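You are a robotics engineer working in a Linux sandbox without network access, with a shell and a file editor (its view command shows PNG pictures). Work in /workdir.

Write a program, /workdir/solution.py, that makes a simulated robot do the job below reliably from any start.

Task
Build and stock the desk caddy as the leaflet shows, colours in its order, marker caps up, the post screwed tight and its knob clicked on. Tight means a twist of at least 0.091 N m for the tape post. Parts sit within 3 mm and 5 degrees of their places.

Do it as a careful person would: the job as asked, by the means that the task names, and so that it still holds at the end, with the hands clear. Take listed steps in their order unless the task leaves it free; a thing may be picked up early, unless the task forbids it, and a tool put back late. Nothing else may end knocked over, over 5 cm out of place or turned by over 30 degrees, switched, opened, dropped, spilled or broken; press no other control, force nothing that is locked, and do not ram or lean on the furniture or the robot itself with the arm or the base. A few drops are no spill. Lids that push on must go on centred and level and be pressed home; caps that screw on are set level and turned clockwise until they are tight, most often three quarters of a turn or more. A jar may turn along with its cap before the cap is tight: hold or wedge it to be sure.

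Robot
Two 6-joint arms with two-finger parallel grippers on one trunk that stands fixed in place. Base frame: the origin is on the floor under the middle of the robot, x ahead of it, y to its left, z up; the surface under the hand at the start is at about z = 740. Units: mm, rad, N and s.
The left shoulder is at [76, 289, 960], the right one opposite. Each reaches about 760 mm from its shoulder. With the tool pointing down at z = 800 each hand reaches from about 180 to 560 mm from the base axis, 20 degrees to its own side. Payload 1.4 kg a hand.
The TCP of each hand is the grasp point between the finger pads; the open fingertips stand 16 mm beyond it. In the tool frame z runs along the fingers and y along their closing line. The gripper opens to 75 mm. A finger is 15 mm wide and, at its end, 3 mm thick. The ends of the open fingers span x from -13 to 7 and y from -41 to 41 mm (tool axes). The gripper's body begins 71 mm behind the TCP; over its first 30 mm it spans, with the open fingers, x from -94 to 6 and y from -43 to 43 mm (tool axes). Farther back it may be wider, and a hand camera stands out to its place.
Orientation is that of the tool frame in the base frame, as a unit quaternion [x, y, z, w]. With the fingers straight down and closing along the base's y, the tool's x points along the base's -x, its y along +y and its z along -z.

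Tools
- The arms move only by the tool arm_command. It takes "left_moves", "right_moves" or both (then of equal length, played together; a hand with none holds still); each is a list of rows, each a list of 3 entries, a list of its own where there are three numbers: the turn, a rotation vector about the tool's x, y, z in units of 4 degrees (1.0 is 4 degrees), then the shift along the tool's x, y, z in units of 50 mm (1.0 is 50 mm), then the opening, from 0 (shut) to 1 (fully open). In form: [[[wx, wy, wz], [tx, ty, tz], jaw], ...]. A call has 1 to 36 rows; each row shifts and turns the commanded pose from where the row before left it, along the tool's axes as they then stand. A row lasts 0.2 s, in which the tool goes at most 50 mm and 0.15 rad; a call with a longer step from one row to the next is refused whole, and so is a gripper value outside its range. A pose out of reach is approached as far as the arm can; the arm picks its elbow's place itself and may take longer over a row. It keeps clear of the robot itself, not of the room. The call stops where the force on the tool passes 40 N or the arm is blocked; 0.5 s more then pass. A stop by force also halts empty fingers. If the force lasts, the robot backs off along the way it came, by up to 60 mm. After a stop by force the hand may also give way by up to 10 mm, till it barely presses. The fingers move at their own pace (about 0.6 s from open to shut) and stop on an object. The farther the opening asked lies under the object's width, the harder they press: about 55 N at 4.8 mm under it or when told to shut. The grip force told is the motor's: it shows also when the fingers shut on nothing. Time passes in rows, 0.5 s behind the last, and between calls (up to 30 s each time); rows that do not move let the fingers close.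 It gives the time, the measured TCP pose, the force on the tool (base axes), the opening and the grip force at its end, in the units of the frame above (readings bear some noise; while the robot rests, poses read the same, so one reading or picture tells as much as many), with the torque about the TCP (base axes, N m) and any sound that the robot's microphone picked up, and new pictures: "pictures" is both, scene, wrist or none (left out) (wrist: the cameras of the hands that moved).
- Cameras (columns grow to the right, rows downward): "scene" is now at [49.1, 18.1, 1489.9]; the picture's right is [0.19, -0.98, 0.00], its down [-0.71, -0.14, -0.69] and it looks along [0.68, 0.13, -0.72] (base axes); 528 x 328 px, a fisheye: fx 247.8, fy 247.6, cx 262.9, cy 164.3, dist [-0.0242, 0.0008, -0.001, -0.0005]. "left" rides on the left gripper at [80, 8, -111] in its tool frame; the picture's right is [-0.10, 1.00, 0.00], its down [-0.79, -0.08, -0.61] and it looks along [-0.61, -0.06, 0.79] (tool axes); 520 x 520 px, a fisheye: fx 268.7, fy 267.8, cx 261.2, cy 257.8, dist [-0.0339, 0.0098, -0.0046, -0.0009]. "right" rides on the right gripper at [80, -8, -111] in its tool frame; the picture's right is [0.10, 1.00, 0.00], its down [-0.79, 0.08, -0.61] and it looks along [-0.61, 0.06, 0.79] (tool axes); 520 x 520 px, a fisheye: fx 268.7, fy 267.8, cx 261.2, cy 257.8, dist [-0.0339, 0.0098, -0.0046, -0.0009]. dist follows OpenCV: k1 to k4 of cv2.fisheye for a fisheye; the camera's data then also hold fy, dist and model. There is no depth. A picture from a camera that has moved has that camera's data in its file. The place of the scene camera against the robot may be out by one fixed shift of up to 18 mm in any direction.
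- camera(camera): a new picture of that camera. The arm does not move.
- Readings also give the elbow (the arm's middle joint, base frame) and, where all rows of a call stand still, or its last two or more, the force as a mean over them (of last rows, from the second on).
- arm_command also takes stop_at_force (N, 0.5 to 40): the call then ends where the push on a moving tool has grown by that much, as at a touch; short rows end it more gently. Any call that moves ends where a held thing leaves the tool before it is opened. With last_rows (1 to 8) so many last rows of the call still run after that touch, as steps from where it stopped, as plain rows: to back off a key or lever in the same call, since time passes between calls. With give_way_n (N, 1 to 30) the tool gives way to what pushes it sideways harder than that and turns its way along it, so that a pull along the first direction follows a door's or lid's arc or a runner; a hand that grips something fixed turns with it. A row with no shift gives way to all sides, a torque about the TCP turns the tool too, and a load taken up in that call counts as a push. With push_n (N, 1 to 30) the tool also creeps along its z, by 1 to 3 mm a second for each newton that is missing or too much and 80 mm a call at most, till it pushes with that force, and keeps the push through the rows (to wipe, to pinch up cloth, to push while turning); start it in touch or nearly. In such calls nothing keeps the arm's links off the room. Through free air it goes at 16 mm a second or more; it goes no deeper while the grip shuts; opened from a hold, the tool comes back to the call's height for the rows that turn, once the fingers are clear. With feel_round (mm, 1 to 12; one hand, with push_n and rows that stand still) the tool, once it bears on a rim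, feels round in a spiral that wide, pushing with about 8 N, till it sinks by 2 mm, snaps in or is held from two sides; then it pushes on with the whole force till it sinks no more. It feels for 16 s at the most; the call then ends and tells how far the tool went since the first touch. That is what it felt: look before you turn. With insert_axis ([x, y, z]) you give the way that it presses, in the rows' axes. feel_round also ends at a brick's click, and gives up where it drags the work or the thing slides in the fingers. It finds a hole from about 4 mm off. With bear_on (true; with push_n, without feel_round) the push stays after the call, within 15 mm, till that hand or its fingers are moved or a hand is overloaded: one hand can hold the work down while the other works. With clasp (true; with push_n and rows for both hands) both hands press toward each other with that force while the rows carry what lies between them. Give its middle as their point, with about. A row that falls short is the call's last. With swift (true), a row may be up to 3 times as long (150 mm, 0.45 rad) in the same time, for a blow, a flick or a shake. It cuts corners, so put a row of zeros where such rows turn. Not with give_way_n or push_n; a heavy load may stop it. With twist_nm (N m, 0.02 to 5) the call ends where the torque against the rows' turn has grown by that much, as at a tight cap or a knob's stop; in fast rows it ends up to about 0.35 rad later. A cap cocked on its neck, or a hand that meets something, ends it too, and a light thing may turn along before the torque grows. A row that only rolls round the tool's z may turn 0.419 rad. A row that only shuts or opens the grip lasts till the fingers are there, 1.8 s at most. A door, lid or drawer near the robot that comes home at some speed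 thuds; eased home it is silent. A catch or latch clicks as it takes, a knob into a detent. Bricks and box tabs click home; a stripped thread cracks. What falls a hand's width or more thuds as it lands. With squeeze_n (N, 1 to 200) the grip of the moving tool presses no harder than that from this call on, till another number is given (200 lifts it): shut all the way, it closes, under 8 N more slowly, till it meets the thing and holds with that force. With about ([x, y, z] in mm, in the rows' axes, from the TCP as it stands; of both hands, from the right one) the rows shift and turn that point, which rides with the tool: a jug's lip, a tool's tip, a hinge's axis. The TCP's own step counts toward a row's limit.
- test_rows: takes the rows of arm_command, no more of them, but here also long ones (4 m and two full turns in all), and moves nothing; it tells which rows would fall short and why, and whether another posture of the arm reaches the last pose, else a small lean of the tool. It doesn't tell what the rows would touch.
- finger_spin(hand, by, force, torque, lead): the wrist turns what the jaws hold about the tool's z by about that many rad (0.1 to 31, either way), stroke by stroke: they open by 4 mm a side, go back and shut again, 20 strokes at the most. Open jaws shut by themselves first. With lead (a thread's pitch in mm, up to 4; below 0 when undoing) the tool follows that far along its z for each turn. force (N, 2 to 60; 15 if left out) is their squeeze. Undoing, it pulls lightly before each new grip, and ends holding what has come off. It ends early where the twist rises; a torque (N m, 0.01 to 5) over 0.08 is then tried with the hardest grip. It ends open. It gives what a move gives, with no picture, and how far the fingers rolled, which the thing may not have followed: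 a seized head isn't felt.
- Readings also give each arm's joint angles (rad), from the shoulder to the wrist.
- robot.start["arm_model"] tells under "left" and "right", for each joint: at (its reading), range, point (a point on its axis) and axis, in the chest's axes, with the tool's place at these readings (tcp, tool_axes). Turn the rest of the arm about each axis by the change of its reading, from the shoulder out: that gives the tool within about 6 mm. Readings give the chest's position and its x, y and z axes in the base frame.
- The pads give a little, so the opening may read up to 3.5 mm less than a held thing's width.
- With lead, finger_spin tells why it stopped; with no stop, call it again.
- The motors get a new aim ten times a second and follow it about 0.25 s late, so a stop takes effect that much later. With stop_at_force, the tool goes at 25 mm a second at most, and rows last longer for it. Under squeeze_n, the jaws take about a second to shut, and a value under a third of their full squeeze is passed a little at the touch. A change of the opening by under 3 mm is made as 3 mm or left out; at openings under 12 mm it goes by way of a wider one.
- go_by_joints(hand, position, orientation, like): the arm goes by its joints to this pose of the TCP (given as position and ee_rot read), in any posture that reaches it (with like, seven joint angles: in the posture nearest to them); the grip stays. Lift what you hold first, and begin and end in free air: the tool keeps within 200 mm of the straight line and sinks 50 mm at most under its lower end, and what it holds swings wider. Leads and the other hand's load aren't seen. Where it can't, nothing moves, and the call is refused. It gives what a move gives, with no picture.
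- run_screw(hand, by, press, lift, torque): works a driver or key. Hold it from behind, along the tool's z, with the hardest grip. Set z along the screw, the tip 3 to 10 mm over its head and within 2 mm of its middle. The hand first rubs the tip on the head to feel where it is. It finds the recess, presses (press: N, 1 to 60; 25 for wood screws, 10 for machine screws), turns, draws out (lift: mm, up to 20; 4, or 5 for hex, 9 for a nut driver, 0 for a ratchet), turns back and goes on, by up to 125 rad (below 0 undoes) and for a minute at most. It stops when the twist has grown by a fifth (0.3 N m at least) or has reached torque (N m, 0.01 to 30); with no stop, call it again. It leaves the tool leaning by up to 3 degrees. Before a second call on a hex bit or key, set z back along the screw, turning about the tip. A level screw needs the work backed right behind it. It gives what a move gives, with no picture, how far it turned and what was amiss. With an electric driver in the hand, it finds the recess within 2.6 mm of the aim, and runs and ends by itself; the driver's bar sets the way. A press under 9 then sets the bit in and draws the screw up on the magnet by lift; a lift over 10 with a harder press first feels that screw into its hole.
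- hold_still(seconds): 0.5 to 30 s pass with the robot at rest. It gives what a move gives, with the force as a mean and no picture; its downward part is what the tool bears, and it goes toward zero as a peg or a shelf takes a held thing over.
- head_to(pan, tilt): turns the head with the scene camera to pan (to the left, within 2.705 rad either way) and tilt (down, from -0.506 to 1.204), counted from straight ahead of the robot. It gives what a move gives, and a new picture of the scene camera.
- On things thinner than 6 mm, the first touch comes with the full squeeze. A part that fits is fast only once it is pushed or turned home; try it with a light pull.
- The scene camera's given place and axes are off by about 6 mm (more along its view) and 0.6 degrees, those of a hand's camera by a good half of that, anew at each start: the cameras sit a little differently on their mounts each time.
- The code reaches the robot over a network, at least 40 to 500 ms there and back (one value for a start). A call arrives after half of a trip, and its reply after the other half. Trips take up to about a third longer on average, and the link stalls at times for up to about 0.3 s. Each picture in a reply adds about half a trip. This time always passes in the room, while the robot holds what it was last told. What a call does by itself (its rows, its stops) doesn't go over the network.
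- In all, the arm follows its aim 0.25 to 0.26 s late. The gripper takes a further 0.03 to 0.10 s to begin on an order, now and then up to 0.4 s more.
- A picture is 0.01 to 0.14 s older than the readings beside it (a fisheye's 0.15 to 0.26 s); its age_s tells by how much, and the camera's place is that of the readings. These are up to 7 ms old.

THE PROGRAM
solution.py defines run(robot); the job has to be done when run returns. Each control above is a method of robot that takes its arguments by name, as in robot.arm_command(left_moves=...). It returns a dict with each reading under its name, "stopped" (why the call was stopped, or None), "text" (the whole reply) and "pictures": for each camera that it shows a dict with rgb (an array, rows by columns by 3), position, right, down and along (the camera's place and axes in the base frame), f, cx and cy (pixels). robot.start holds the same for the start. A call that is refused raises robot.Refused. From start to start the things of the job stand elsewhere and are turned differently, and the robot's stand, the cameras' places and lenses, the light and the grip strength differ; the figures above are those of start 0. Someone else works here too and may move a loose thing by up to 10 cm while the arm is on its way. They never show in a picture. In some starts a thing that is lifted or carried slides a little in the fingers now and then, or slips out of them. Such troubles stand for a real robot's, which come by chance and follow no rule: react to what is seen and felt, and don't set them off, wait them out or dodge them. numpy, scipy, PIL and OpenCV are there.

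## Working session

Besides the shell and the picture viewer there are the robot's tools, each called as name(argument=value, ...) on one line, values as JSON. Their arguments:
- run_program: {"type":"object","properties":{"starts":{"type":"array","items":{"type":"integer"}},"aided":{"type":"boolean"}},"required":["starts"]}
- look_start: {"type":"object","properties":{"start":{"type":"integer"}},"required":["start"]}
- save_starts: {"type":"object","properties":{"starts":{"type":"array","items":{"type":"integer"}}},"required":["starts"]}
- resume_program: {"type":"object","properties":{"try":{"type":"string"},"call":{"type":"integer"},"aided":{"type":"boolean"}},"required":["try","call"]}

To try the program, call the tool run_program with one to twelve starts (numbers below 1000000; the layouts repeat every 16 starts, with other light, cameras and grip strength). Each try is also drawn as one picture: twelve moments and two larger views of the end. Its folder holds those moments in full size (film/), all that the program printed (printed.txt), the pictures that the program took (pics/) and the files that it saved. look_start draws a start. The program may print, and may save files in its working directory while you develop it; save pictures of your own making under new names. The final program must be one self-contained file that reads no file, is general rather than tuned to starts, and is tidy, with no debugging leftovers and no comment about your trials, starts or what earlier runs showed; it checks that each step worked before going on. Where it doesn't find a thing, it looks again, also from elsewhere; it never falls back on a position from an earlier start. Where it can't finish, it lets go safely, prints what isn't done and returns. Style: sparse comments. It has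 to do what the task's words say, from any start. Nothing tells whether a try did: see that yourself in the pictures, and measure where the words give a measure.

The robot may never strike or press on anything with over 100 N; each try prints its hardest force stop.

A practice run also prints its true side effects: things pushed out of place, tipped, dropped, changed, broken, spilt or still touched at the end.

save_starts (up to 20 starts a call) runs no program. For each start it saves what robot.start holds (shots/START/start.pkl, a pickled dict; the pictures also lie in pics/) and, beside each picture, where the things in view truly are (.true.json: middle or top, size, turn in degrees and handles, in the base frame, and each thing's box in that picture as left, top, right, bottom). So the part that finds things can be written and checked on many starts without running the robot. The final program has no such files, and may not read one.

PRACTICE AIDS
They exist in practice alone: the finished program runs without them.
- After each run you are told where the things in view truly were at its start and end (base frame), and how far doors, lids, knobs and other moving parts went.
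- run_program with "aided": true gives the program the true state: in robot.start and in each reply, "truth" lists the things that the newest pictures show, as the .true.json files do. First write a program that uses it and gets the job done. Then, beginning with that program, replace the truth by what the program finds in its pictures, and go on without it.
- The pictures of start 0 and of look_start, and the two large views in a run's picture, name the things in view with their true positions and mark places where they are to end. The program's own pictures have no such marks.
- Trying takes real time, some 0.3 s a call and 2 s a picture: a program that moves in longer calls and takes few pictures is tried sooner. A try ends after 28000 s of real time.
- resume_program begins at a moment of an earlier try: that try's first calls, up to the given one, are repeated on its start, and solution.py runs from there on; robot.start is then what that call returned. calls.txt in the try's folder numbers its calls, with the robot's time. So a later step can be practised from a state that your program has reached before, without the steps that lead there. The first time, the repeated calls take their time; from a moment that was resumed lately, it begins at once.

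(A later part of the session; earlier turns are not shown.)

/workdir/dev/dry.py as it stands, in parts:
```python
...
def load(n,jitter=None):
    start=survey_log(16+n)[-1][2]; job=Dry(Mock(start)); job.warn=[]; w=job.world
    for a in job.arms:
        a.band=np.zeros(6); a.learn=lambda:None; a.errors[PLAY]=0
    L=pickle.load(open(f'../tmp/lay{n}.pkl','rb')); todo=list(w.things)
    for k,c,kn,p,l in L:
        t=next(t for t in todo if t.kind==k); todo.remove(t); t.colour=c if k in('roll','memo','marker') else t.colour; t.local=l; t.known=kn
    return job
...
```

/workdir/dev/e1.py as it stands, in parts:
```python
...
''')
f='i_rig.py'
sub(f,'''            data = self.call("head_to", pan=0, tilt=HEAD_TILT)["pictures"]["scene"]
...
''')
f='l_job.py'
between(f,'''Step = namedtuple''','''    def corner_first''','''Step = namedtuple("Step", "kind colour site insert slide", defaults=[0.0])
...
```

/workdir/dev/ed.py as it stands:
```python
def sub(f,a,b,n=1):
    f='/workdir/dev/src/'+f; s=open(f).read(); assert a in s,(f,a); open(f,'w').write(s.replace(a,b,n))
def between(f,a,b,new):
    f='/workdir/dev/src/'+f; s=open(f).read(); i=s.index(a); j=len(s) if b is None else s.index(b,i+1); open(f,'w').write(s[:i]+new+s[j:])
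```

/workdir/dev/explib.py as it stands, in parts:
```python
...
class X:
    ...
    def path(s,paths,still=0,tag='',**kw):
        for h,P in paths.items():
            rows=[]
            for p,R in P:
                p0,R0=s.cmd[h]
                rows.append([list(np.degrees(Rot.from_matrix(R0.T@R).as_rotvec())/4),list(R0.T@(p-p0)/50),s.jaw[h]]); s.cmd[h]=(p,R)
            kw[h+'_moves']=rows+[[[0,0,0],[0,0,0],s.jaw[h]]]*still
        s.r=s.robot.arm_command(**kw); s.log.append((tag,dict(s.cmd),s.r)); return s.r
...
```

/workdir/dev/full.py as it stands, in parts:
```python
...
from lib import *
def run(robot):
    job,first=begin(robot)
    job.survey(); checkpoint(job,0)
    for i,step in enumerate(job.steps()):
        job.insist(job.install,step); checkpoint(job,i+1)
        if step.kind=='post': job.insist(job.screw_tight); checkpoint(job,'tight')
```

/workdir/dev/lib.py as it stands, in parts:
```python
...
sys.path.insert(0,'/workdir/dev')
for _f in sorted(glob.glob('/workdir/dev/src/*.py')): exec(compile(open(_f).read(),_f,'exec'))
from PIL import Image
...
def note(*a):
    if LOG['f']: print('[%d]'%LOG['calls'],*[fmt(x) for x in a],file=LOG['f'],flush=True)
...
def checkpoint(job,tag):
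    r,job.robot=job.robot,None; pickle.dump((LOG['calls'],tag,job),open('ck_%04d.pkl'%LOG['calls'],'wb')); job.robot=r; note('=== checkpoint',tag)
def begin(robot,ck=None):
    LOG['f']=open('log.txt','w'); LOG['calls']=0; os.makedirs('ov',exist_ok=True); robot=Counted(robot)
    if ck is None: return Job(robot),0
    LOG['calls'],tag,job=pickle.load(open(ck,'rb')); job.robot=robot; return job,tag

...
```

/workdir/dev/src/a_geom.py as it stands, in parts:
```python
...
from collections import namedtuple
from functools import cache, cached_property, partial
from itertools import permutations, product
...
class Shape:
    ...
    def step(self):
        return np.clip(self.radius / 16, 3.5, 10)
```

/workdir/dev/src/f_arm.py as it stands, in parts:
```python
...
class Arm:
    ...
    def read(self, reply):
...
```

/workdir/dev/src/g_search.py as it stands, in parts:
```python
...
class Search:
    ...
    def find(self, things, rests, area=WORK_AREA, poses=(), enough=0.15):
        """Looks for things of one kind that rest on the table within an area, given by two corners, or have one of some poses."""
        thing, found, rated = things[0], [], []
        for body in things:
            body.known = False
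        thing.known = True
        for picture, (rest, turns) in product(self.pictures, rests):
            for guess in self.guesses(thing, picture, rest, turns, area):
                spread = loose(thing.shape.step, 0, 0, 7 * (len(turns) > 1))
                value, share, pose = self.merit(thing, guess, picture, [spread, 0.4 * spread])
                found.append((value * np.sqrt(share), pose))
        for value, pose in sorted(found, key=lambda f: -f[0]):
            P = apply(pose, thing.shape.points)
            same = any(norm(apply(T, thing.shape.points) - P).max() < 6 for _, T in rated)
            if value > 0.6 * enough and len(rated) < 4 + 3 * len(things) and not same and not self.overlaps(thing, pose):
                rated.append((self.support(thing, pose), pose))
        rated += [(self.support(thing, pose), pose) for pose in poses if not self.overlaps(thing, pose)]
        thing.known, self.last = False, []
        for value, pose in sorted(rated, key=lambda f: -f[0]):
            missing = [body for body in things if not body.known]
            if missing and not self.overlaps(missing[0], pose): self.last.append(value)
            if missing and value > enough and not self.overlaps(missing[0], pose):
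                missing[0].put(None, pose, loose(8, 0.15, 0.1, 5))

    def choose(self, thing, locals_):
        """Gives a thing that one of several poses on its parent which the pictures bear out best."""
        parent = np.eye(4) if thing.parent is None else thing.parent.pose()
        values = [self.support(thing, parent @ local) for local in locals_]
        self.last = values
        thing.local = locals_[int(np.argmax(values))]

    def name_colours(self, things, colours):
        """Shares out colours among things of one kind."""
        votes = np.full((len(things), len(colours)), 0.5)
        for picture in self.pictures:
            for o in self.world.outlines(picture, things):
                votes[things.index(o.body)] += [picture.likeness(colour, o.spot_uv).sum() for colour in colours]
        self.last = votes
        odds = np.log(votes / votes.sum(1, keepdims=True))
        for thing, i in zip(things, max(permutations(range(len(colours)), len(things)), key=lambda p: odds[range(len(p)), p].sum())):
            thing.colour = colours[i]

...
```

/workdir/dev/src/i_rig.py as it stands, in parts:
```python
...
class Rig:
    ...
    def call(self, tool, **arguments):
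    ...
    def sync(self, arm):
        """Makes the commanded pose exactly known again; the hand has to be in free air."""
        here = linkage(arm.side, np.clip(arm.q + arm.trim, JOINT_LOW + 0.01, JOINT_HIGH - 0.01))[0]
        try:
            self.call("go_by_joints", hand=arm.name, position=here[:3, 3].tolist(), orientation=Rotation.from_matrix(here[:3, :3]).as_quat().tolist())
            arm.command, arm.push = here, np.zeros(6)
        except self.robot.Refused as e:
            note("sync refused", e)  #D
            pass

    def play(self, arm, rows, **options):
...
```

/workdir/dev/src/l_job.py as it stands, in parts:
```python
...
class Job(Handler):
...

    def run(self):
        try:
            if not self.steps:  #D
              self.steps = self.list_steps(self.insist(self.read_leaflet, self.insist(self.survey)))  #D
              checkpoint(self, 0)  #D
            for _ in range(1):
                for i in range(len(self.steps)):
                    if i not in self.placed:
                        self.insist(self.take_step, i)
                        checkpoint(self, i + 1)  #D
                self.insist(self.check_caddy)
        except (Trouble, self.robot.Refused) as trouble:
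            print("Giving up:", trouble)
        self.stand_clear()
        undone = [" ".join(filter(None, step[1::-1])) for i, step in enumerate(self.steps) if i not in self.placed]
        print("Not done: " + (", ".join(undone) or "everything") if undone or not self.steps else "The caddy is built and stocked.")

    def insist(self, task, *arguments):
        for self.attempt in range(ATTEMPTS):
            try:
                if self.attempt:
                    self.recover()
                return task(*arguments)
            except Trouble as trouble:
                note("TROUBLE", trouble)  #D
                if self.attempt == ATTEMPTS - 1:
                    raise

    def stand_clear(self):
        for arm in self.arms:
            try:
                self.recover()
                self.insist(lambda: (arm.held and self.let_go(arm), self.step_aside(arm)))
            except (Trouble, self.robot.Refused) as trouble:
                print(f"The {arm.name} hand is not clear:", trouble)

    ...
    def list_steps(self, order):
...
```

```bash
cd /workdir/dev; cat src/k_handler.py
```

```text
# ---------------------------------------------------------------- taking, carrying and setting down

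SQUEEZE = {"long wall": 200, "cross wall": 200, "plate": 30, "post": 200, "knob": 200, "roll": 15, "memo": 15, "marker": 20}
SPARE, LEEWAY, OVER, HOVER = {"memo": 5}, {"memo": 2, "marker": 2}, 4.0, 14.0
WAYS, ROCKING = {"x": np.array([1, 0.35, 0]), "y": np.array([0.35, 1, 0]), "xy": np.array([1, 1, 0])}, {"plate": 4 * DEG}
GRIP_PLAY = np.array([1, 0.15, 1, 0.25 * DEG, 1.5 * DEG, 0.25 * DEG])
Plan = namedtuple("Plan", "score grasp arm thing stopover")


def circling(radii):
    return np.resize(spokes(8), (len(radii), 3)) * radii[:, None]


class Handler(Lookout):
    def lift_of(self, thing):
        """How far a thing has to be lifted to be free."""
        return 28 + (thing.site.top if thing.site and thing.parent is thing.site.parent else 0)

    def source(self, arm, thing):
        return Station(arm, thing, thing.pose(), self.lift_of(thing))

    def target(self, arm, thing, site):
        return Station(arm, thing, site.pose(), site.top + OVER + HOVER, SPARE.get(thing.kind, 12))

    def free_spots(self, thing):
        """Handy spots on the table with room for a thing, the best first."""
        obstacles = Obstacles(self.arms[0], thing.family(), other_arm=False).points
        spots = grid(np.arange(270, 520, 30), np.arange(-440, 441, 40))
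        room = cKDTree(obstacles[obstacles[:, 2] < TABLE + 100, :2]).query(spots)[0] - thing.shape.radius
        merit = np.minimum(room, 70) - 0.2 * np.abs(np.min([norm(spots - shoulder(side)[:2]) for side in (1, -1)], 0) - 320)
        merit[room < 20] = -np.inf
        for _ in range(8):
            if merit.max() > -np.inf:
                spot = spots[np.argmax(merit)]
                merit[norm(spots - spot) < 90] = -np.inf
                yield spot

    def stopovers(self, thing):
        """Free places where a thing can stand to be taken anew."""
        if thing.kind in RACKS:
            others = [t for t in self.world.present() if t.kind in RACKS and t is not thing]
            return [site for site in self.berths[thing.kind] if all(norm(t.pose()[:3, 3] - site.pose()[:3, 3]) > 15 for t in others)]
        return [Site(None, flat(*spot, 0, turn) @ rest) for spot in self.free_spots(thing) for rest, turns in USUAL_RESTS[thing.kind]
                for turn in np.arange(0, max(turns[-1] - 0.01, 0.01), np.pi / 4)]

    def plan(self, things, site):
        """The best way to get one of some like things to a site: in one go, or else by way of a stopover."""
        kind, loaded = things[0].kind, [arm for arm in self.arms if arm.held in things]
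        targets = {arm: self.target(arm, things[0], site) for arm in self.arms}
        sources = [self.source(arm, thing) for arm, thing in product(self.arms, () if loaded else things)]
        plans = [Plan(*best_grasp([source, targets[source.arm]], GRASPS[kind]), source.arm, source.thing, None) for source in sources]
        if not any(plan.grasp for plan in plans):
            starts = [(arm, arm.held, [], [self.hold_of(arm)]) for arm in loaded]
            for grasps in (GRASPS[kind], AWKWARD.get(kind)):
                starts = starts or [(s.arm, s.thing, [s], usable) for s in sources for usable in [s.usable(grasps)] if usable]
            plans = self.detours(starts, site, [(target, target.usable(GRASPS[kind])) for target in targets.values()])
        if not any(plan.grasp for plan in plans):
            raise Trouble(f"no hand can bring the {things[0]}")
        return max(plans, key=lambda plan: plan.score)

    def detours(self, starts, site, ends):
        """Plans that lead to a stopover, from where the thing can go on to its site if at all possible."""
        plans, best = [], -np.inf
        for arm, thing, stations, grasps in starts if any(grasps for _, grasps in ends) else ():
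            stopovers = [(norm(s.pose()[:2, 3] - [thing.pose()[:2, 3], site.pose()[:2, 3]]).sum() / 600, s) for s in self.stopovers(thing)]
            for way, stopover in sorted(stopovers, key=lambda pair: pair[0]):
                score, grasp = best_grasp([self.target(arm, thing, stopover)] + stations, grasps, best + way - 1.8)
                if grasp:
                    onward = max(best_grasp([Station(target.arm, thing, stopover.pose(), 28 + stopover.top), target], usable,
                                            best + way - score)[0] for target, usable in ends)
                    plans.append(Plan(score + max(onward, -5) - way, grasp, arm, thing, stopover))
                    best = max(best, plans[-1].score)
        return plans

    def hold_of(self, arm):
        return arm.grasp._replace(tool=inverse(arm.held.local), slack=3.0)

    def fetch(self, things, site, afresh):
        """Gets one of some like things into a hand so that it can go to a site; gives the hand, and the site turned to suit it."""
        for attempt in range(6):
            for arm in self.arms:
                reach = arm.held in things and (attempt or not afresh) and self.target(arm, arm.held, site).reach(self.hold_of(arm))
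                if reach:
                    return arm, site.turned(reach.symmetry)
            _, grasp, arm, thing, stopover = plan = self.plan(things, site)
            note("plan", thing, arm.name, plan.score, "lean", np.degrees(np.arccos(-grasp.tool[2, 2])), grasp.tool[:3, 3], stopover and stopover.pose()[:3, 3])  #D
            if not arm.held:
                self.pick(arm, thing, grasp)
            reach = stopover and self.target(arm, thing, stopover).reach(self.hold_of(arm))
            if reach:
                self.lower(arm, stopover.turned(reach.symmetry))
                self.release(arm, stopover.turned(reach.symmetry))
        raise Trouble(f"the {things[0]} can't be had the right way")

    def sight(self, arm, thing, spread):
        """Checks in a new picture where a thing is."""
        root = thing.root()
        root.loosen(spread)
        picture = self.look(arm)
        if not seen(thing):
            self.world.seek(picture, root, loose(10, 1, 0, 8))
        note("  sight", thing, thing.match)  #D
        if not seen(thing):
            lost = thing if seen(root) else root
            lost.known = False
            raise Trouble(f"the {lost} is not where it was")
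        return picture

    def watch_load(self, arm, picture):
        """Finds a held thing anew if it has slid in the fingers."""
        thing, before = arm.held, arm.held.local
        for scale in (5, 12):
            if thing.match and not thing.match.fits:
                self.world.seek(picture, thing, scale * GRIP_PLAY, PAD)
                note("  seek load", scale, thing.match, twist(thing.local @ inverse(before)) / loose(1, 1, 1, 1))  #D
        slide = twist(thing.local @ inverse(before))
        if norm(slide[:3]) > 5 or norm(slide[3:]) > 6 * DEG:
            raise Trouble(f"the {thing} has slid in the fingers")

    def pick(self, arm, thing, grasp):
        lift = self.lift_of(thing)
        self.grab(arm, thing, grasp)
        self.line(arm, shifted(arm.pose(), lift * Z), 8)
        self.loosen_grip(arm, 4 if grasp.skew else 1.5)
        self.watch_load(arm, self.look(arm))
        note("  held", thing.match, "width", arm.width, twist(thing.local @ grasp.tool) / loose(1, 1, 1, 1))  #D

    def grab(self, arm, thing, grasp):
        reach = self.source(arm, thing).reach(grasp)
        thing.local = thing.local @ reach.symmetry
        arm.jaw = grasp.opening
        self.travel(arm, shifted(reach.tool, self.lift_of(thing) * Z))
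        self.sight(arm, thing, loose(4, 0.5, 0, 3))
        self.line(arm, shifted(askew(thing.pose() @ grasp.tool, grasp.skew), 12 * Z), 8)
        self.sight(arm, thing, loose(0.7, 0.3, 0, 0.3))
        self.settle(arm, askew(thing.pose() @ grasp.tool, grasp.skew))
        note("  at grasp", twist(inverse(thing.pose() @ grasp.tool) @ arm.pose()) / loose(1, 1, 1, 1))  #D
        self.shut_on(arm, thing, grasp)
        local = inverse(arm.pose()) @ askew(thing.pose() @ grasp.tool, grasp.skew) @ inverse(grasp.tool)
        pad = apply(local, apply(grasp.tool, PAD))
        local = shifted(turned(local, np.cross(local[:3, :3] @ grasp.tool[:3, 1], Y), pad), -pad[1] * Y)
        thing.root().loosen(loose(2, 0, 0, 1.5))
        thing.put(arm, local, np.zeros(6))
        arm.held, arm.grasp = thing, grasp

    def shut_on(self, arm, thing, grasp):
        self.set_jaw(arm, 0, SQUEEZE[thing.kind])
        note("  width", arm.width, "grip", arm.grip)  #D
        if not -4.2 < arm.width - grasp.width < 2.5:
            self.set_jaw(arm, grasp.opening)
            thing.known = False
            raise Trouble(f"the {thing} is not in the grip")

    def loosen_grip(self, arm, scale):
        """Allows for a held thing having slid and turned between the pads."""
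        arm.held.loosen(scale * GRIP_PLAY, PAD)

    def guide(self, arm, site, offsets):
        """Moves the held thing through poses that are given as offsets from its site."""
        if not self.trace(arm, site.off_by(np.array(offsets)) @ inverse(arm.held.local), free=False):
            raise Trouble(f"the {arm.held} has met something")

    def approach(self, arm, site, offset):
        """Brings the held thing to a pose over its site, by sight."""
        thing = arm.held
        self.travel(arm, site.off_by(shifted(offset, HOVER * Z)) @ inverse(thing.local))
        for scale in (1, 0.15):
            self.loosen_grip(arm, 2 * scale)
            self.watch_load(arm, self.sight(arm, site.parent, scale * loose(4, 1, 0.1, 3)) if site.parent else self.look(arm))
            note("  approach", thing.match, twist(inverse(offset) @ site.offset(arm.held)) / loose(1, 1, 1, 1), "grip", twist(thing.local @ arm.grasp.tool) / loose(1, 1, 1, 1))  #D
            self.line(arm, site.off_by(offset) @ inverse(thing.local), 6)
        note("  ready", twist(inverse(offset) @ site.offset(arm.held)) / loose(1, 1, 1, 1))  #D

    def report(self, arm, site, tag):  #D
        note("  " + tag, twist(site.offset(arm.held)) / loose(1, 1, 1, 1), "force", arm.force)  #D

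    def descend(self, arm, site, height):
        """Takes the held thing straight down to a height over its site, in stages."""
        now = site.offset(arm.held)[2, 3]
        for stage in np.array_split(np.append(np.arange(now - 4, height, -4), height), int(abs(now - height) / 22) + 1):
            self.guide(arm, site, [frame(z * Z) for z in stage])
            if site.offset(arm.held)[2, 3] > max(stage[-1], 0) + 5:
                raise Trouble(f"the {arm.held} is held up")

    def enter(self, arm, site, entry, way, stance=np.eye(4), point=np.zeros(3)):
        """Lowers a point of the held thing past a height, circling so that it finds its way; each try sets in at another spot."""
        def height():
            return (apply(site.offset(arm.held), point) - apply(stance, point))[2]
        swing, top = np.sin(np.linspace(0.3, np.pi, 17)), min(height(), entry + 2)
        for k in range(14):
            if height() < entry - min(4, entry / 2):
                return
            offsets = WAYS[way] * (0.9 * np.sqrt(k) * spin(2, 2.4 * k) @ X + circling(min(1.3 + 0.2 * k, 2.6) * swing))
            tilts = -WAYS[way][[1, 0, 2]] * circling(ROCKING.get(arm.held.kind, 0) * (k > 0) * swing)
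            poses = shifted(np.array([turned(stance, tilt, point) for tilt in tilts]), offsets + np.outer(np.linspace(top, entry - 8, 17), Z))
            self.guide(arm, site, np.r_[poses[[0, 0] * (k > 0)], poses])
            note("  entry", entry, apply(site.offset(arm.held), point) - apply(stance, point), arm.force)  #D
            top = max(height(), entry) + 2.5
        raise Trouble(f"the {arm.held} does not go in")

    def lower(self, arm, site, press=3.5):
        """Takes the held thing to a site and lowers it in."""
        self.approach(arm, site, frame((site.top + OVER) * Z))
        for entry, way in site.entries:
            if site.offset(arm.held)[2, 3] > entry + 7:
                self.descend(arm, site, entry + 2)
            self.enter(arm, site, entry, way)
        self.descend(arm, site, -press)
        self.report(arm, site, "down")  #D

    def check_seat(self, arm, site, mm):
        if site.parent:
            site.parent.loosen(loose(3, 0, 0, 1.5))
        self.loosen_grip(arm, 1.5)
        self.watch_load(arm, self.look(arm))
        self.report(arm, site, "seen")  #D
        if not site.holds(arm.held, mm, 5):
            raise Trouble(f"the {arm.held} does not sit right")

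    def release(self, arm, site):
        thing = arm.held
        self.relax(arm)
        arm.held, thing.site = None, site
        thing.put(site.parent, site.local, loose(1, 1.5, 1, 1) if site.parent else loose(1, 0.15, 0.1, 1))
        thing.root().loosen(loose(2, 0, 0, 1))
        self.set_jaw(arm, min(FULL_OPENING, arm.grasp.width + SPARE.get(thing.kind, 12)))
        self.line(arm, shifted(arm.pose(), 40 * Z), 8)
        self.sight(arm, thing, loose(0.5, 0, 0, 0.3))
        note("  released", twist(inverse(site.pose()) @ thing.pose()) / loose(1, 1, 1, 1))  #D

    def recover(self):
        """Takes the hands out of touch with whatever they were working on."""
        for arm in self.arms:
            if arm.pose()[2, 3] < TABLE + 210 and not self.is_aside(arm):
                self.relax(arm)
                if not arm.held and not arm.jaw:
                    self.set_jaw(arm, min(FULL_OPENING, arm.width + 15))
                low = arm.held.lowest() if arm.held else arm.pose()[2, 3] - 16
                tools = np.array([shifted(arm.pose(), h * Z) for h in np.arange(0, max(TABLE + 100 - low, 20), 6)])
                self.trace(arm, tools[:1 + np.cumprod(ease(arm, tools[1:])[0] > -0.15).sum()], free=False)

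    def let_go(self, arm):
        """Sets a held thing down wherever there is room."""
        for site in self.stopovers(arm.held):
            reach = self.target(arm, arm.held, site).reach(self.hold_of(arm))
            if reach:
                self.lower(arm, site.turned(reach.symmetry))
                return self.release(arm, site.turned(reach.symmetry))
        self.lay_down(arm)

    def lay_down(self, arm):
        """Lowers a held thing, turned as it is, to the table at a free spot."""
        thing = arm.held
        for spot in self.free_spots(thing):
            for turn in SPINS[::3]:
                pose = turn @ thing.pose()
                P = apply(pose, thing.shape.points)
                pose = shifted(pose, np.append(spot - P[:, :2].mean(0), TABLE + 2 - P[:, 2].min()))
                tool = pose @ inverse(thing.local)
                eases, qs = ease(arm, np.array([tool, shifted(tool, 40 * Z)]))
                if eases.min() > 0 and Obstacles(arm, other_arm=False).gaps(qs, hand_solids(FULL_OPENING)).min() > 0:
                    self.travel(arm, shifted(tool, 40 * Z))
                    self.line(arm, tool, 6, free=False)
                    arm.held, thing.parent, thing.local, thing.known = None, None, pose, False
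                    self.set_jaw(arm, FULL_OPENING)
                    return self.line(arm, shifted(tool, 40 * Z), 8)
        raise Trouble(f"there is no place for the {thing}")
```

```bash
cd /workdir/dev; cat ed.py; cat tr.sh; cat dry.py; cat d3.py; ls; ls ../runs | tail -12
```

```text
def sub(f,a,b,n=1):
    f='/workdir/dev/src/'+f; s=open(f).read(); assert a in s,(f,a); open(f,'w').write(s.replace(a,b,n))
def between(f,a,b,new):
    f='/workdir/dev/src/'+f; s=open(f).read(); i=s.index(a); j=len(s) if b is None else s.index(b,i+1); open(f,'w').write(s[:i]+new+s[j:])
for d in /workdir/runs/$(printf %03d $1)_*; do echo == $(basename $d) $(stat -c %y $d/log.txt | cut -c12-19); grep -E "TROUBLE|STOPPED|SHORT|doubts \[.+\]|find again|seek|check |ODD|Error" $d/log.txt | grep -v "'snap'}" | cut -c1-${3:-130} | awk '{k=$0; sub(/^\[[0-9]+\]/,"",k); if (k!=p) print; p=k}' | head -${2:-12}; done
from lib import *
import lib,traceback
lib.record=lambda *a:None
class Mock:
    class Refused(Exception): pass
    def __init__(s,start):
        s.start=start; s.T={n:read_pose(start,n) for n in('left','right')}; s.w={'left':75.,'right':75.}; s.grip=10; s.rows=0; s.calls=0; s.hits=[]
    def reply(s):
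        r={'stopped':None,'heard':'snap'}; s.calls+=1
        for n in s.T:
            r[n+'_position']=s.T[n][:3,3]; r[n+'_ee_rot']=Rotation.from_matrix(s.T[n][:3,:3]).as_quat(); r[n+'_gripper_width']=s.w[n]
            r[n+'_force']=r[n+'_wrist_torque']=(0,0,0.6); r[n+'_grip_force']=0
        return r
    def go_by_joints(s,hand,position,orientation):
        s.T[hand]=frame(position,Rotation.from_quat(orientation).as_matrix()); return s.reply()
    def arm_command(s,**k):
        for n in s.T:
            for w,t,j in k.get(n+'_moves',[]):
                s.T[n]=s.T[n]@frame(np.array(t)*50,rot(np.array(w)*4*DEG,1.0)); s.w[n]=j*75 if j else s.grip; s.rows+=1
        return s.reply()
class Dry(Job):
    def look(s,arm=None): pass
    def sight(s,*a,**k): pass
    def check_seat(s,*a): pass
    def watch_load(s,*a): pass
    def shut_on(s,arm,thing,grasp): s.robot.grip=grasp.width-1; super().shut_on(arm,thing,grasp)
    def follow(s,arm,qs,free=True,newtons=0):
        e=ease(arm,arm.true_pose(np.array(qs)))[0].min()
        if e<-0.16: note('UNREACH',e,traceback.extract_stack()[-3].name); s.warn.append('U%.2f'%e)
        return super().follow(arm,qs,free,0)
def load(n,jitter=None):
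    start=survey_log(16+n)[-1][2]; job=Dry(Mock(start)); job.warn=[]; w=job.world
    for a in job.arms:
        a.band=np.zeros(6); a.learn=lambda:None; a.errors[PLAY]=0
    L=pickle.load(open(f'../tmp/lay{n}.pkl','rb')); todo=list(w.things)
    for k,c,kn,p,l in L:
        t=next(t for t in todo if t.kind==k); todo.remove(t); t.colour=c if k in('roll','memo','marker') else t.colour; t.local=l; t.known=kn
    return job
ORDER=dict(roll=("purple","orange","black","white"),memo=("yellow","pink"),marker=("red","blue","green"))
lib.checkpoint=lambda *a:None
def run(n,verbose=False,shake=None):
    job=load(n); out=[]; t0=time.time(); LOG['f']=sys.stdout if verbose else None
    if shake: shake(job)
    plan=job.plan
    def logged(*a,**k):
        p=plan(*a,**k); out.append('%s%s%.1f/%d%s'%(p.thing.kind[:2],p.arm.name[0].upper(),p.score,np.degrees(np.arccos(-p.grasp.tool[2,2])),'*'*bool(p.stopover))); return p
    job.plan=logged
    for arm in job.arms: job.step_aside(arm)
    job.steps=job.list_steps(ORDER)
    for i,step in enumerate(job.steps):
        try:
            job.take_step(i)
        except Trouble as e:
            out.append('!!%s!!'%str(e).replace('no hand can bring the','NO').replace("can't be had the right way",'LOOP')); t=next(t for t in job.things(step.kind,step.colour) if t not in job.placed.values())
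            for a in job.arms:
                a.held=None; a.command=job.robot.T[a.name]=tool_pose(a.side,*ASIDE); a.read(job.robot.reply())
            t.put(job.base,step.site.local,np.zeros(6)); job.placed[i]=t
    try: job.check_caddy(); job.stand_clear()
    except Trouble as e: out.append('!!end %s'%e)
    print(n,'%.0fs'%(time.time()-t0),*[o for i,o in enumerate(out) if ('a' in sys.argv or o[0] in '!a' or '*' in o or float(o[3:].split('/')[0])<1.05) and '-3' not in o],*job.warn,flush=True)
if __name__=='__main__':
    os.chdir('/workdir/dev')
    for n in sys.argv[1:]:
        if n.isdigit(): run(int(n),'v' in sys.argv)
from dry import *
def why(S,q,solids):
    arm=S.arm; tool=arm.true_pose(q); out=[]
    balls=arm.balls(q[None])[0]; d=S.obstacles.tree.query(balls)[0]-BALL_RADIUS-5
    if d.min()<0: out.append((d.min(),'ball%d'%d.argmin()))
    d=balls[:,2]-TABLE-BALL_RADIUS-5
    if d.min()<0: out.append((d.min(),'ballT%d'%d.argmin()))
    for k,(solid,local,room) in enumerate(solids):
        P=tool@local; z=apply(P,solid.points)[:,2].min()-TABLE-room
        if z<0: out.append((z,'s%dT'%k))
        for t in arm.world.present():
            T=S.pose if t is S.thing else t.pose()
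            g=solid.distance(apply(inverse(P)@T,t.shape.skin)).min()-room
            if g<0: out.append((g,'s%d/%s'%(k,t.kind[:8])))
    return sorted(out)
def upto(n,i):
    job=load(n)
    for a in job.arms: job.step_aside(a)
    for k,st in enumerate(job.list_steps(ORDER)):
        t=next(t for t in job.things(st.kind,st.colour) if t not in job.placed.values())
        if k==i: return job,st,t
        t.put(job.base,st.site.local,np.zeros(6)); job.placed[len(job.placed)]=t
if __name__=='__main__':
  for arg in sys.argv[1:]:
    n,i,which=arg.split(','); job,st,t=upto(int(n),int(i)); print(n,t,t.pose()[:3,3],st.site.pose()[:3,3])
    for a in job.arms:
        S=job.source(a,t) if which=='s' else job.target(a,t,st.site); rows=[]
        for g in GRASPS[t.kind]:
            e,qs,tools=S.eases(g)
            for i in np.flatnonzero((e>-0.5)&(tools[:,2,2]<-0.5)):
                w=why(S,qs[i,0],hand_solids(g.opening if which=='s' else min(75,g.width+12))); rows.append((min(w[0][0] if w else 0,30*e[i]),g.tool[:3,3],'lean %.0f'%np.degrees(np.arccos(-tools[i][2,2])),'ease %.2f'%e[i],['%s:%.1f'%x[::-1] for x in w[:4]]))
        for r in sorted(rows,key=lambda r:-r[0])[:4]: print('  ',a.name,*r[1:])
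__pycache__
b1.py
ba.py
d1.py
d2.py
d3.py
d4.py
dry.py
dry16.sh
dv.py
e1.py
ed.py
ent.py
explib.py
f1.py
f2.py
f3.py
fing.py
fitshape.py
full.py
k2.py
k3.py
k4.py
kfit.py
kin.py
kp.py
l1.py
lib.py
m1.py
m2.py
m3.py
m4.py
m5.py
m6.py
old
old_geom.py
ov.py
plot.py
run16.sh
sc.py
sc2.py
sc3.py
sc4.py
shp.py
slides.py
src
st.py
st2.py
st3.py
st4.py
t1.py
t2.py
t3.py
t4.py
t5.py
t6.py
tr.sh
util.py
w1.py
z.py
035_start5
035_start7
035_start8
035_start9
036_start108
036_start11
036_start111
036_start112
036_start114
036_start13
036_start4
036_start7
```

```bash
cd /workdir/runs; bash ../dev/tr.sh 36 12 170 2>/dev/null || bash ../dev/tr.sh 036 12 170
```

```text
== 036_start108 18:11:20
[218] TROUBLE the plate does not go in
== 036_start11 18:06:35
[222] TROUBLE the plate does not go in
[265] TROUBLE the post does not sit right
[616] TROUBLE the knob is not where it was
[631] find again knob (0.5) (1.0 0.0 0.0 667.2 0.0 1.0 0.0 -445.6 0.0 0.0 1.0 740.0)
[636] TROUBLE the knob is not where it was
[651] find again knob (0.5) (1.0 0.0 0.0 667.7 0.0 1.0 0.0 -453.9 0.0 0.0 1.0 740.0)
[656] TROUBLE the knob is not where it was
[671] find again knob (0.5) (1.0 0.0 0.0 667.4 0.0 1.0 0.0 -453.2 0.0 0.0 1.0 740.0)
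[676] TROUBLE the knob is not where it was
[691] find again knob (0.5) (1.0 0.0 0.0 668.2 0.0 1.0 0.0 -452.5 0.0 0.0 1.0 740.0)
[694] TROUBLE the knob is not where it was
[709] find again knob (0.5) (1.0 0.0 0.0 670.3 0.0 1.0 0.0 -452.9 0.0 0.0 1.0 740.0)
== 036_start111 18:12:19
[615] TROUBLE the knob is held up
== 036_start112 18:09:51
== 036_start114 18:09:26
[220] TROUBLE the plate does not go in
[667] TROUBLE no hand can bring the black roll
== 036_start13 18:09:47
[77] TROUBLE the long wall does not sit right
== 036_start4 18:14:52
[213] TROUBLE the plate does not go in
[633] TROUBLE no hand can bring the purple roll
== 036_start7 17:51:12
[213] TROUBLE no hand can bring the plate
```

```bash
cd /workdir/dev; cat > /tmp/e.py <<'EOF'
from ed import *
between('l_job.py','    def run(self):','    def insist(','''    def run(self):
        try:
            self.prepare()
            checkpoint(self, 0)  #D
            self.build()
        except (Trouble, self.robot.Refused) as trouble:
            print("Giving up:", trouble)
        self.stand_clear()
        undone = [" ".join(filter(None, step[1::-1])) for i, step in enumerate(self.steps) if i not in self.placed]
        print("Not done: " + (", ".join(undone) or "everything") if undone or not self.steps else "The caddy is built and stocked.")

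    def prepare(self):
        if self.steps: return  #D
        self.steps = self.list_steps(self.insist(self.read_leaflet, self.insist(self.survey)))

    def build(self):
        for i in range(len(self.steps)):
            if i not in self.placed:
                self.insist(self.take_step, i)
                checkpoint(self, i + 1)  #D
        self.insist(self.check_caddy)

''')
sub('i_rig.py','''        try:
            self.call("go_by_joints"''','''        with suppress(self.robot.Refused):
            self.call("go_by_joints"''')
sub('i_rig.py','''        except self.robot.Refused as e:
            note("sync refused", e)  #D
            pass
''','')
sub('a_geom.py','from functools','from contextlib import suppress\nfrom functools')
sub('g_search.py','        thing.known, self.last = False, []\n','        thing.known = False\n        self.last = []  #D\n')
sub('g_search.py','self.last.append(value)\n','self.last.append(value)  #D\n')
sub('g_search.py','self.last = values\n','self.last = values  #D\n')
sub('g_search.py','self.last = votes\n','self.last = votes  #D\n')
EOF
python /tmp/e.py 2>&1 || (cp /tmp/e.py ./_e.py; python _e.py)
cat > build.py <<'EOF'
import glob,re,sys,py_compile
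parts=[]
for f in sorted(glob.glob('/workdir/dev/src/*.py')):
    parts.append('\n'.join(l for l in open(f).read().rstrip().split('\n') if not l.rstrip().endswith('#D')))
s='\n\n\n'.join(parts)+'\n\n\ndef run(robot):\n    Job(robot).run()\n'
s=re.sub(r'\n{4,}','\n\n\n',s)
s=re.sub(r'\n\n\n(    def )',r'\n\n\1',s)
out=sys.argv[1] if len(sys.argv)>1 else '/workdir/solution.py'
open(out,'w').write(s); py_compile.compile(out,'/tmp/x.pyc',doraise=True)
import ast,builtins,symtable
top=symtable.symtable(s,out,'exec'); names={x.get_name() for x in top.get_symbols() if x.is_assigned() or x.is_imported() or x.is_namespace()}|set(dir(builtins))
used=set()
def walk(t):
    for x in t.get_symbols():
        if x.is_referenced() and (x.is_global() or t is top):
            used.add(x.get_name())
            if x.get_name() not in names: print('UNDEFINED',x.get_name(),t.get_name())
    for c in t.get_children(): walk(c)
walk(top)
print(out,len(s.split('\n')),'lines; unused:',sorted(names-used-set(dir(builtins))-{'run'}), 'longest',max(map(len,s.split('\n'))))
EOF
cat > harness.sh <<'EOF'
cat > /workdir/solution.py <<EOT
import sys; sys.path.insert(0,'/workdir/dev')
from lib import *
def run(robot):
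    job,first=begin(robot${1:+,'$1'}); job.run()
EOT
EOF
python build.py /workdir/tmp/sol.py; ls _e.py 2>/dev/null
```

```text
Traceback (most recent call last):
  File "/tmp/e.py", line 1, in <module>
    from ed import *
ModuleNotFoundError: No module named 'ed'
UNDEFINED self top
/workdir/tmp/sol.py 2214 lines; unused: ['partial', 'yaw_of'] longest 181
_e.py
```

```bash
cd /workdir/runs; grep -nE "^\[(61[0-9]|62[0-9]|63[0-7])\]" 036_start11/log.txt | cut -c1-170 | head -30; echo; grep -E "^\[(19[5-9]|20[0-9]|21[0-9]|22[0-9]|23[0-9])\]" 036_start108/log.txt | cut -c1-150 | head -50
```

```text
335:[612]   sight white roll <e0.99 c0.87 s0.83 n117>
336:[612]   released (-0.3 -1.1 2.6 0.4 -0.4 -0.0)
337:[612] === checkpoint 12
338:[613] plan knob right 1.48 lean 45.00 (-4.9 0.0 16.4) None
339:[616]   sight knob <e0.35 c0.39 s0.97 n98 NO>
340:[616] TROUBLE the knob is not where it was
341:[631] find again knob (0.5) (1.0 0.0 0.0 667.2 0.0 1.0 0.0 -445.6 0.0 0.0 1.0 740.0)
342:[631] plan knob right 1.27 lean 45.00 (-4.9 0.0 18.4) None
343:[634]   sight knob <e0.43 c0.41 s0.96 n97>
344:[636]   sight knob <e0.23 c0.48 s0.97 n94 NO>
345:[636] TROUBLE the knob is not where it was

[195]   width 54.50 grip 27.20
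[197]   held <e0.90 c0.07 s0.86 n183> width 54.50 (-1.7 -0.1 0.1 -0.1 -0.5 0.1)
[200]   sight base <e0.66 c0.13 s0.28 n172>
[200]   approach <e0.87 c0.00 s0.85 n181> (1.3 -2.5 13.5 -0.2 -0.3 -0.5) grip (-1.9 -0.1 0.3 -0.1 -0.6 0.1)
[202]   sight base <e0.70 c0.04 s0.24 n147>
[202]   approach <e0.88 c0.00 s0.85 n182> (0.4 -0.2 -0.1 0.2 -0.0 -0.1) grip (-1.9 -0.1 0.3 -0.2 -0.5 0.1)
[203]   ready (-0.9 -1.4 -0.7 -0.3 0.1 -0.0)
[204]   entry 21.30 (0.1 -1.7 10.1) (1.9 0.5 -0.4)
[205]   entry 6.30 (0.5 0.8 3.2) (-2.0 0.9 2.9)
[206]   entry 6.30 (0.6 1.6 3.8) (6.0 -2.5 1.4)
[207]   entry 6.30 (-0.3 0.5 3.5) (6.3 -2.3 0.7)
[208]   entry 6.30 (0.1 0.8 3.7) (-0.1 -0.5 0.4)
[209]   entry 6.30 (0.7 2.4 5.0) (2.8 -0.6 1.0)
[210]   entry 6.30 (0.5 2.5 5.6) (5.1 -1.4 -0.1)
[211]   entry 6.30 (-0.3 5.8 5.4) (4.5 -2.7 0.9)
[212]   entry 6.30 (-1.3 0.1 3.5) (3.6 -2.3 1.4)
[213]   entry 6.30 (-0.4 0.8 3.8) (5.6 -2.4 1.0)
[214]   entry 6.30 (-0.3 1.0 4.1) (4.2 -2.5 0.4)
[215]   entry 6.30 (-0.4 -1.1 5.1) (5.4 -2.2 0.9)
[216]   entry 6.30 (-0.0 2.4 4.2) (7.9 -3.1 1.2)
[217]   entry 6.30 (-0.9 0.2 3.5) (2.7 -1.9 -0.5)
[218]   entry 6.30 (-0.1 0.4 3.8) (4.8 -3.3 0.2)
[218] TROUBLE the plate does not go in
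[223]   sight base <e0.57 c0.29 s0.21 n131>
[223]   approach <e0.87 c0.13 s0.85 n182> (2.1 -0.9 13.3 -0.5 -0.5 0.0) grip (-1.9 -0.1 0.0 -0.2 0.1 0.1)
[225]   sight base <e0.63 c0.30 s0.22 n137>
[225]   approach <e0.91 c0.20 s0.85 n182> (-0.3 0.1 -1.4 -0.1 0.1 0.2) grip (-1.9 -0.1 0.1 -0.2 0.1 0.0)
[226]   ready (0.2 0.1 -1.2 -0.0 0.0 -0.2)
[227]   entry 21.30 (-0.5 -2.4 8.9) (1.3 -0.4 1.1)
[228]   entry 6.30 (0.4 1.6 3.3) (1.2 0.9 3.8)
[229]   entry 6.30 (-0.1 2.5 3.4) (5.4 -2.3 1.5)
[230]   entry 6.30 (0.1 2.6 4.8) (3.2 -2.5 0.9)
[231]   entry 6.30 (0.5 6.0 5.3) (2.9 -2.7 1.3)
[232]   entry 6.30 (-0.7 1.8 3.7) (5.3 -2.4 1.6)
[233]   entry 6.30 (-0.3 2.1 3.8) (4.3 -2.7 1.5)
[234]   entry 6.30 (-0.3 1.9 4.0) (4.7 -3.2 1.1)
[235]   entry 6.30 (-0.7 0.8 3.8) (0.4 -0.4 0.6)
[236]   entry 6.30 (-0.2 1.5 4.1) (4.0 -2.0 1.9)
[237]   entry 6.30 (-1.8 1.7 4.0) (5.5 -2.4 1.7)
[238]   entry 6.30 (-1.2 -0.3 3.5) (0.1 -0.8 0.1)
[239]   entry 6.30 (-0.6 2.7 3.9) (4.4 -2.0 2.3)
```

```bash
cd /workdir/dev; rm -f _e.py; grep -nE "^self|^[a-zA-Z_]+.*self" ../tmp/sol.py | head; grep -n "self" ../tmp/sol.py | grep -vE "^[0-9]+:    " | head -3; cat ov.py; python ov.py 36 s11 616 636
```

```text
import sys,cv2,numpy as np,glob
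d=glob.glob(f'/workdir/runs/{int(sys.argv[1]):03d}_*')[0]
if len(sys.argv)>2 and sys.argv[2][0]=='s': d=glob.glob(f'/workdir/runs/{int(sys.argv[1]):03d}_start{sys.argv.pop(2)[1:]}')[0]
ims=[]
for a in sys.argv[2:]:
    full=a.endswith('f'); im=cv2.imread(f'{d}/ov/{int(a.rstrip("f")):04d}.jpg')
    im=cv2.resize(im,(640,640*im.shape[0]//im.shape[1]),interpolation=cv2.INTER_AREA) if full or im.shape[0]!=1040 else im[260:900,200:840]
    im=np.ascontiguousarray(np.pad(im,((0,640-im.shape[0]),(0,0),(0,0)))); cv2.putText(im,a,(5,20),0,0.7,(0,255,255),2); ims.append(im)
n=min(3,len(ims)) if len(ims)!=4 else 2
while len(ims)%n: ims.append(ims[0]*0)
cv2.imwrite('/workdir/tmp/a.png',np.vstack([np.hstack(ims[i:i+n]) for i in range(0,len(ims),n)]))
```

View /workdir/tmp/a.png

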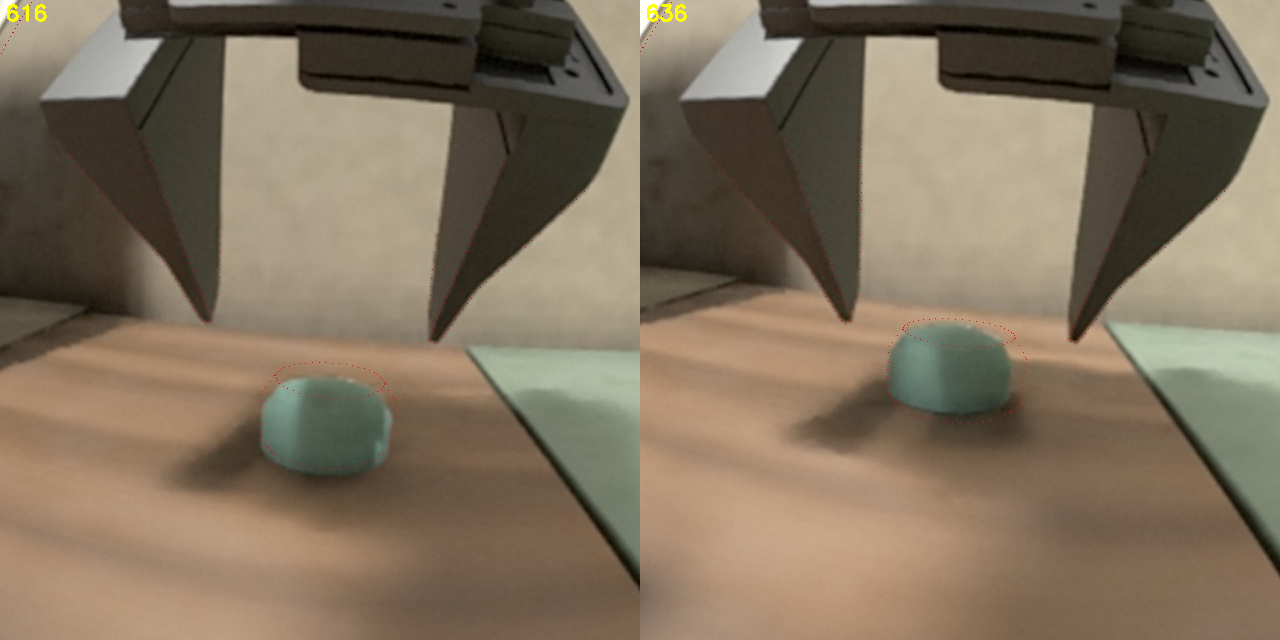

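```bash
cd /workdir; ls shots | head -40 | tr '\n' ' '; python - <<'EOF'
import json,glob
seen={}
for f in sorted(glob.glob('/workdir/shots/*/pics/*scene*.true.json')):
    d=json.load(open(f)); L=d if isinstance(d,list) else d.get('things',d)
    for t in L:
        if 'knob' in t['name']: print(f.split('/')[3],t['name'],t.get('centre'),t.get('size'))
EOF
ls runs/036_start11; grep -i knob runs/036_start11/*.txt | grep -v log.txt | cut -c1-250 | head; grep -h "sight knob" runs/03[456]*/log.txt | cut -d'<' -f2 | tr '\n' ' ' | cut -c1-1500
```

```text
0 1 10 11 12 13 14 15 2 3 4 5 6 7 8 9 calls.txt
ck_0033.pkl
ck_0057.pkl
ck_0081.pkl
ck_0109.pkl
ck_0134.pkl
ck_0160.pkl
ck_0191.pkl
ck_0240.pkl
ck_0515.pkl
ck_0540.pkl
ck_0565.pkl
ck_0589.pkl
ck_0612.pkl
film
film.png
learn.pkl
log.txt
ov
pics
printed.txt
solution.py
stiff.pkl
runs/036_start11/printed.txt:Giving up: the knob is not where it was
runs/036_start11/printed.txt:Not done: knob, yellow memo, pink memo, red marker, blue marker, green marker
e0.88 c0.91 s0.84 n110> e0.90 c0.93 s0.83 n106> e0.80 c0.94 s0.84 n114> e0.85 c0.65 s0.88 n106> e0.83 c0.48 s0.92 n108> e0.63 c0.37 s0.88 n106> e0.70 c0.09 s0.88 n105> e0.82 c0.00 s0.92 n109> e0.67 c0.10 s0.88 n106> e0.92 c0.94 s0.84 n113> e0.93 c0.95 s0.83 n106> e0.88 c0.94 s0.84 n112> e0.76 c0.94 s0.85 n112> e0.85 c0.95 s0.85 n112> e0.88 c0.95 s0.85 n112> e0.48 c0.27 s0.93 n105> e0.75 c0.12 s0.94 n101> e0.75 c0.05 s0.92 n104> e0.48 c0.93 s0.88 n112> e0.48 c0.94 s0.88 n112> e0.87 c0.94 s0.88 n112> e0.35 c0.39 s0.97 n98 NO> e0.43 c0.41 s0.96 n97> e0.23 c0.48 s0.97 n94 NO> e0.44 c0.54 s0.96 n98> e0.36 c0.45 s0.99 n93 NO> e0.45 c0.51 s0.96 n97> e0.41 c0.59 s0.99 n93 NO> e0.33 c0.55 s0.96 n97 NO> e0.37 c0.60 s0.95 n95> e0.50 c0.50 s0.99 n94 NO> e0.34 c0.51 s0.97 n97 NO> e0.27 c0.34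 s0.96 n96 NO> e0.27 c0.46 s0.97 n97 NO> e0.77 c0.94 s0.85 n115> e0.89 c0.94 s0.84 n107> e0.93 c0.95 s0.84 n112> e0.75 c0.27 s0.84 n107> e0.77 c0.42 s0.83 n103> e0.89 c0.93 s0.84 n111> e0.77 c0.95 s0.84 n113> e0.75 c0.94 s0.83 n106> e0.89 c0.94 s0.84 n112> 
```

```bash
cd /workdir/dev; cat fitshape.py | head -50; cat z.py
```

```text
from z import *
from scipy.optimize import minimize
def score(pic,w,t,sig):
    os_=w.outlines(pic,[t])
    if not os_: return 0
    o=os_[0]; im=pic.blurs[sig]
    f=lambda d:cv2.remap(im,(o.uv+d*o.normals)[None,:,0].astype(np.float32),(o.uv+d*o.normals)[None,:,1].astype(np.float32),cv2.INTER_CUBIC)[0]
    g=norm(f(0.7)-f(-0.7))
    return np.average(np.sqrt(g+0.01),weights=o.length+1e-6)
def fit(kind,make,p0,shots,free=lambda p:None,half=60):
    V=[]
    for run,c in shots:
        w,pic=unsnap(run,c); ts=[t for t in w.things if t.kind==kind and t.known]; t=min(ts,key=lambda t:norm(t.centre()-pic.eye))
        t.known=False; w.look(pic); t.known=True
        pic.blurs={s:cv2.GaussianBlur(np.log(pic.rgb.astype(np.float32)+15),(0,0),s) for s in (3,1.5,0.7)}; V.append((w,pic,t))
    P0=V[-1][2].pose().copy(); n=len(V)
    def setp(x):
        SHAPES[kind]=make(*x[2:2+len(p0)])
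        for i,(w,pic,t) in enumerate(V): t.parent=None; t.local=shifted(P0,np.r_[x[:2],0]+x[2+len(p0)+2*i:][:2]@pic.pose[:3,:2].T)
    def cost(x,sig):
        setp(x); return -sum(score(pic,w,t,sig) for w,pic,t in V)+0.003*(x[2+len(p0):]**2).sum()
    x=np.r_[0,0,p0,np.zeros(2*n)]; rng=np.random.default_rng(0)
    for sig,st in ((3,2),(1.5,0.8),(0.7,0.4),(0.7,0.15)):
        best=cost(x,sig)
        for it in range(450):
            y=x+rng.normal(size=len(x))*st*(rng.random(len(x))<0.22)*np.r_[np.ones(2+len(p0)),np.full(2*n,0.4)]; c=cost(y,sig)
            if c<best: x,best=y,c
        print(sig,'%.3f'%best,x)
    setp(x); save(tile([crop(w,pic,t,half,4) for w,pic,t in V],min(4,n)),'../tmp/a.png')
from lib import *
def crop(w,pic,t,half,k,over=True,gam=0.7):
    u=pic.project(t.centre()); box=(u[0]-half,u[1]-half,u[0]+half,u[1]+half)
    return draw(w,pic,[t] if over else [],k=k,box=box,gam=gam)
if __name__=='__main__':
    run,kind,half,k=int(sys.argv[1]),sys.argv[2],int(sys.argv[3]),int(sys.argv[4]); ims=[]
    for c in sys.argv[5:]:
        w,pic=unsnap(run,int(c)); w.look(pic)
        t=min([t for t in w.things if kind in str(t)],key=lambda t:norm(t.centre()-pic.eye)); print(c,t,fmt(t.match),t.centre())
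        ims.append(crop(w,pic,t,half,k))
    save(tile(ims,min(4,len(ims))),'../tmp/a.png')
```

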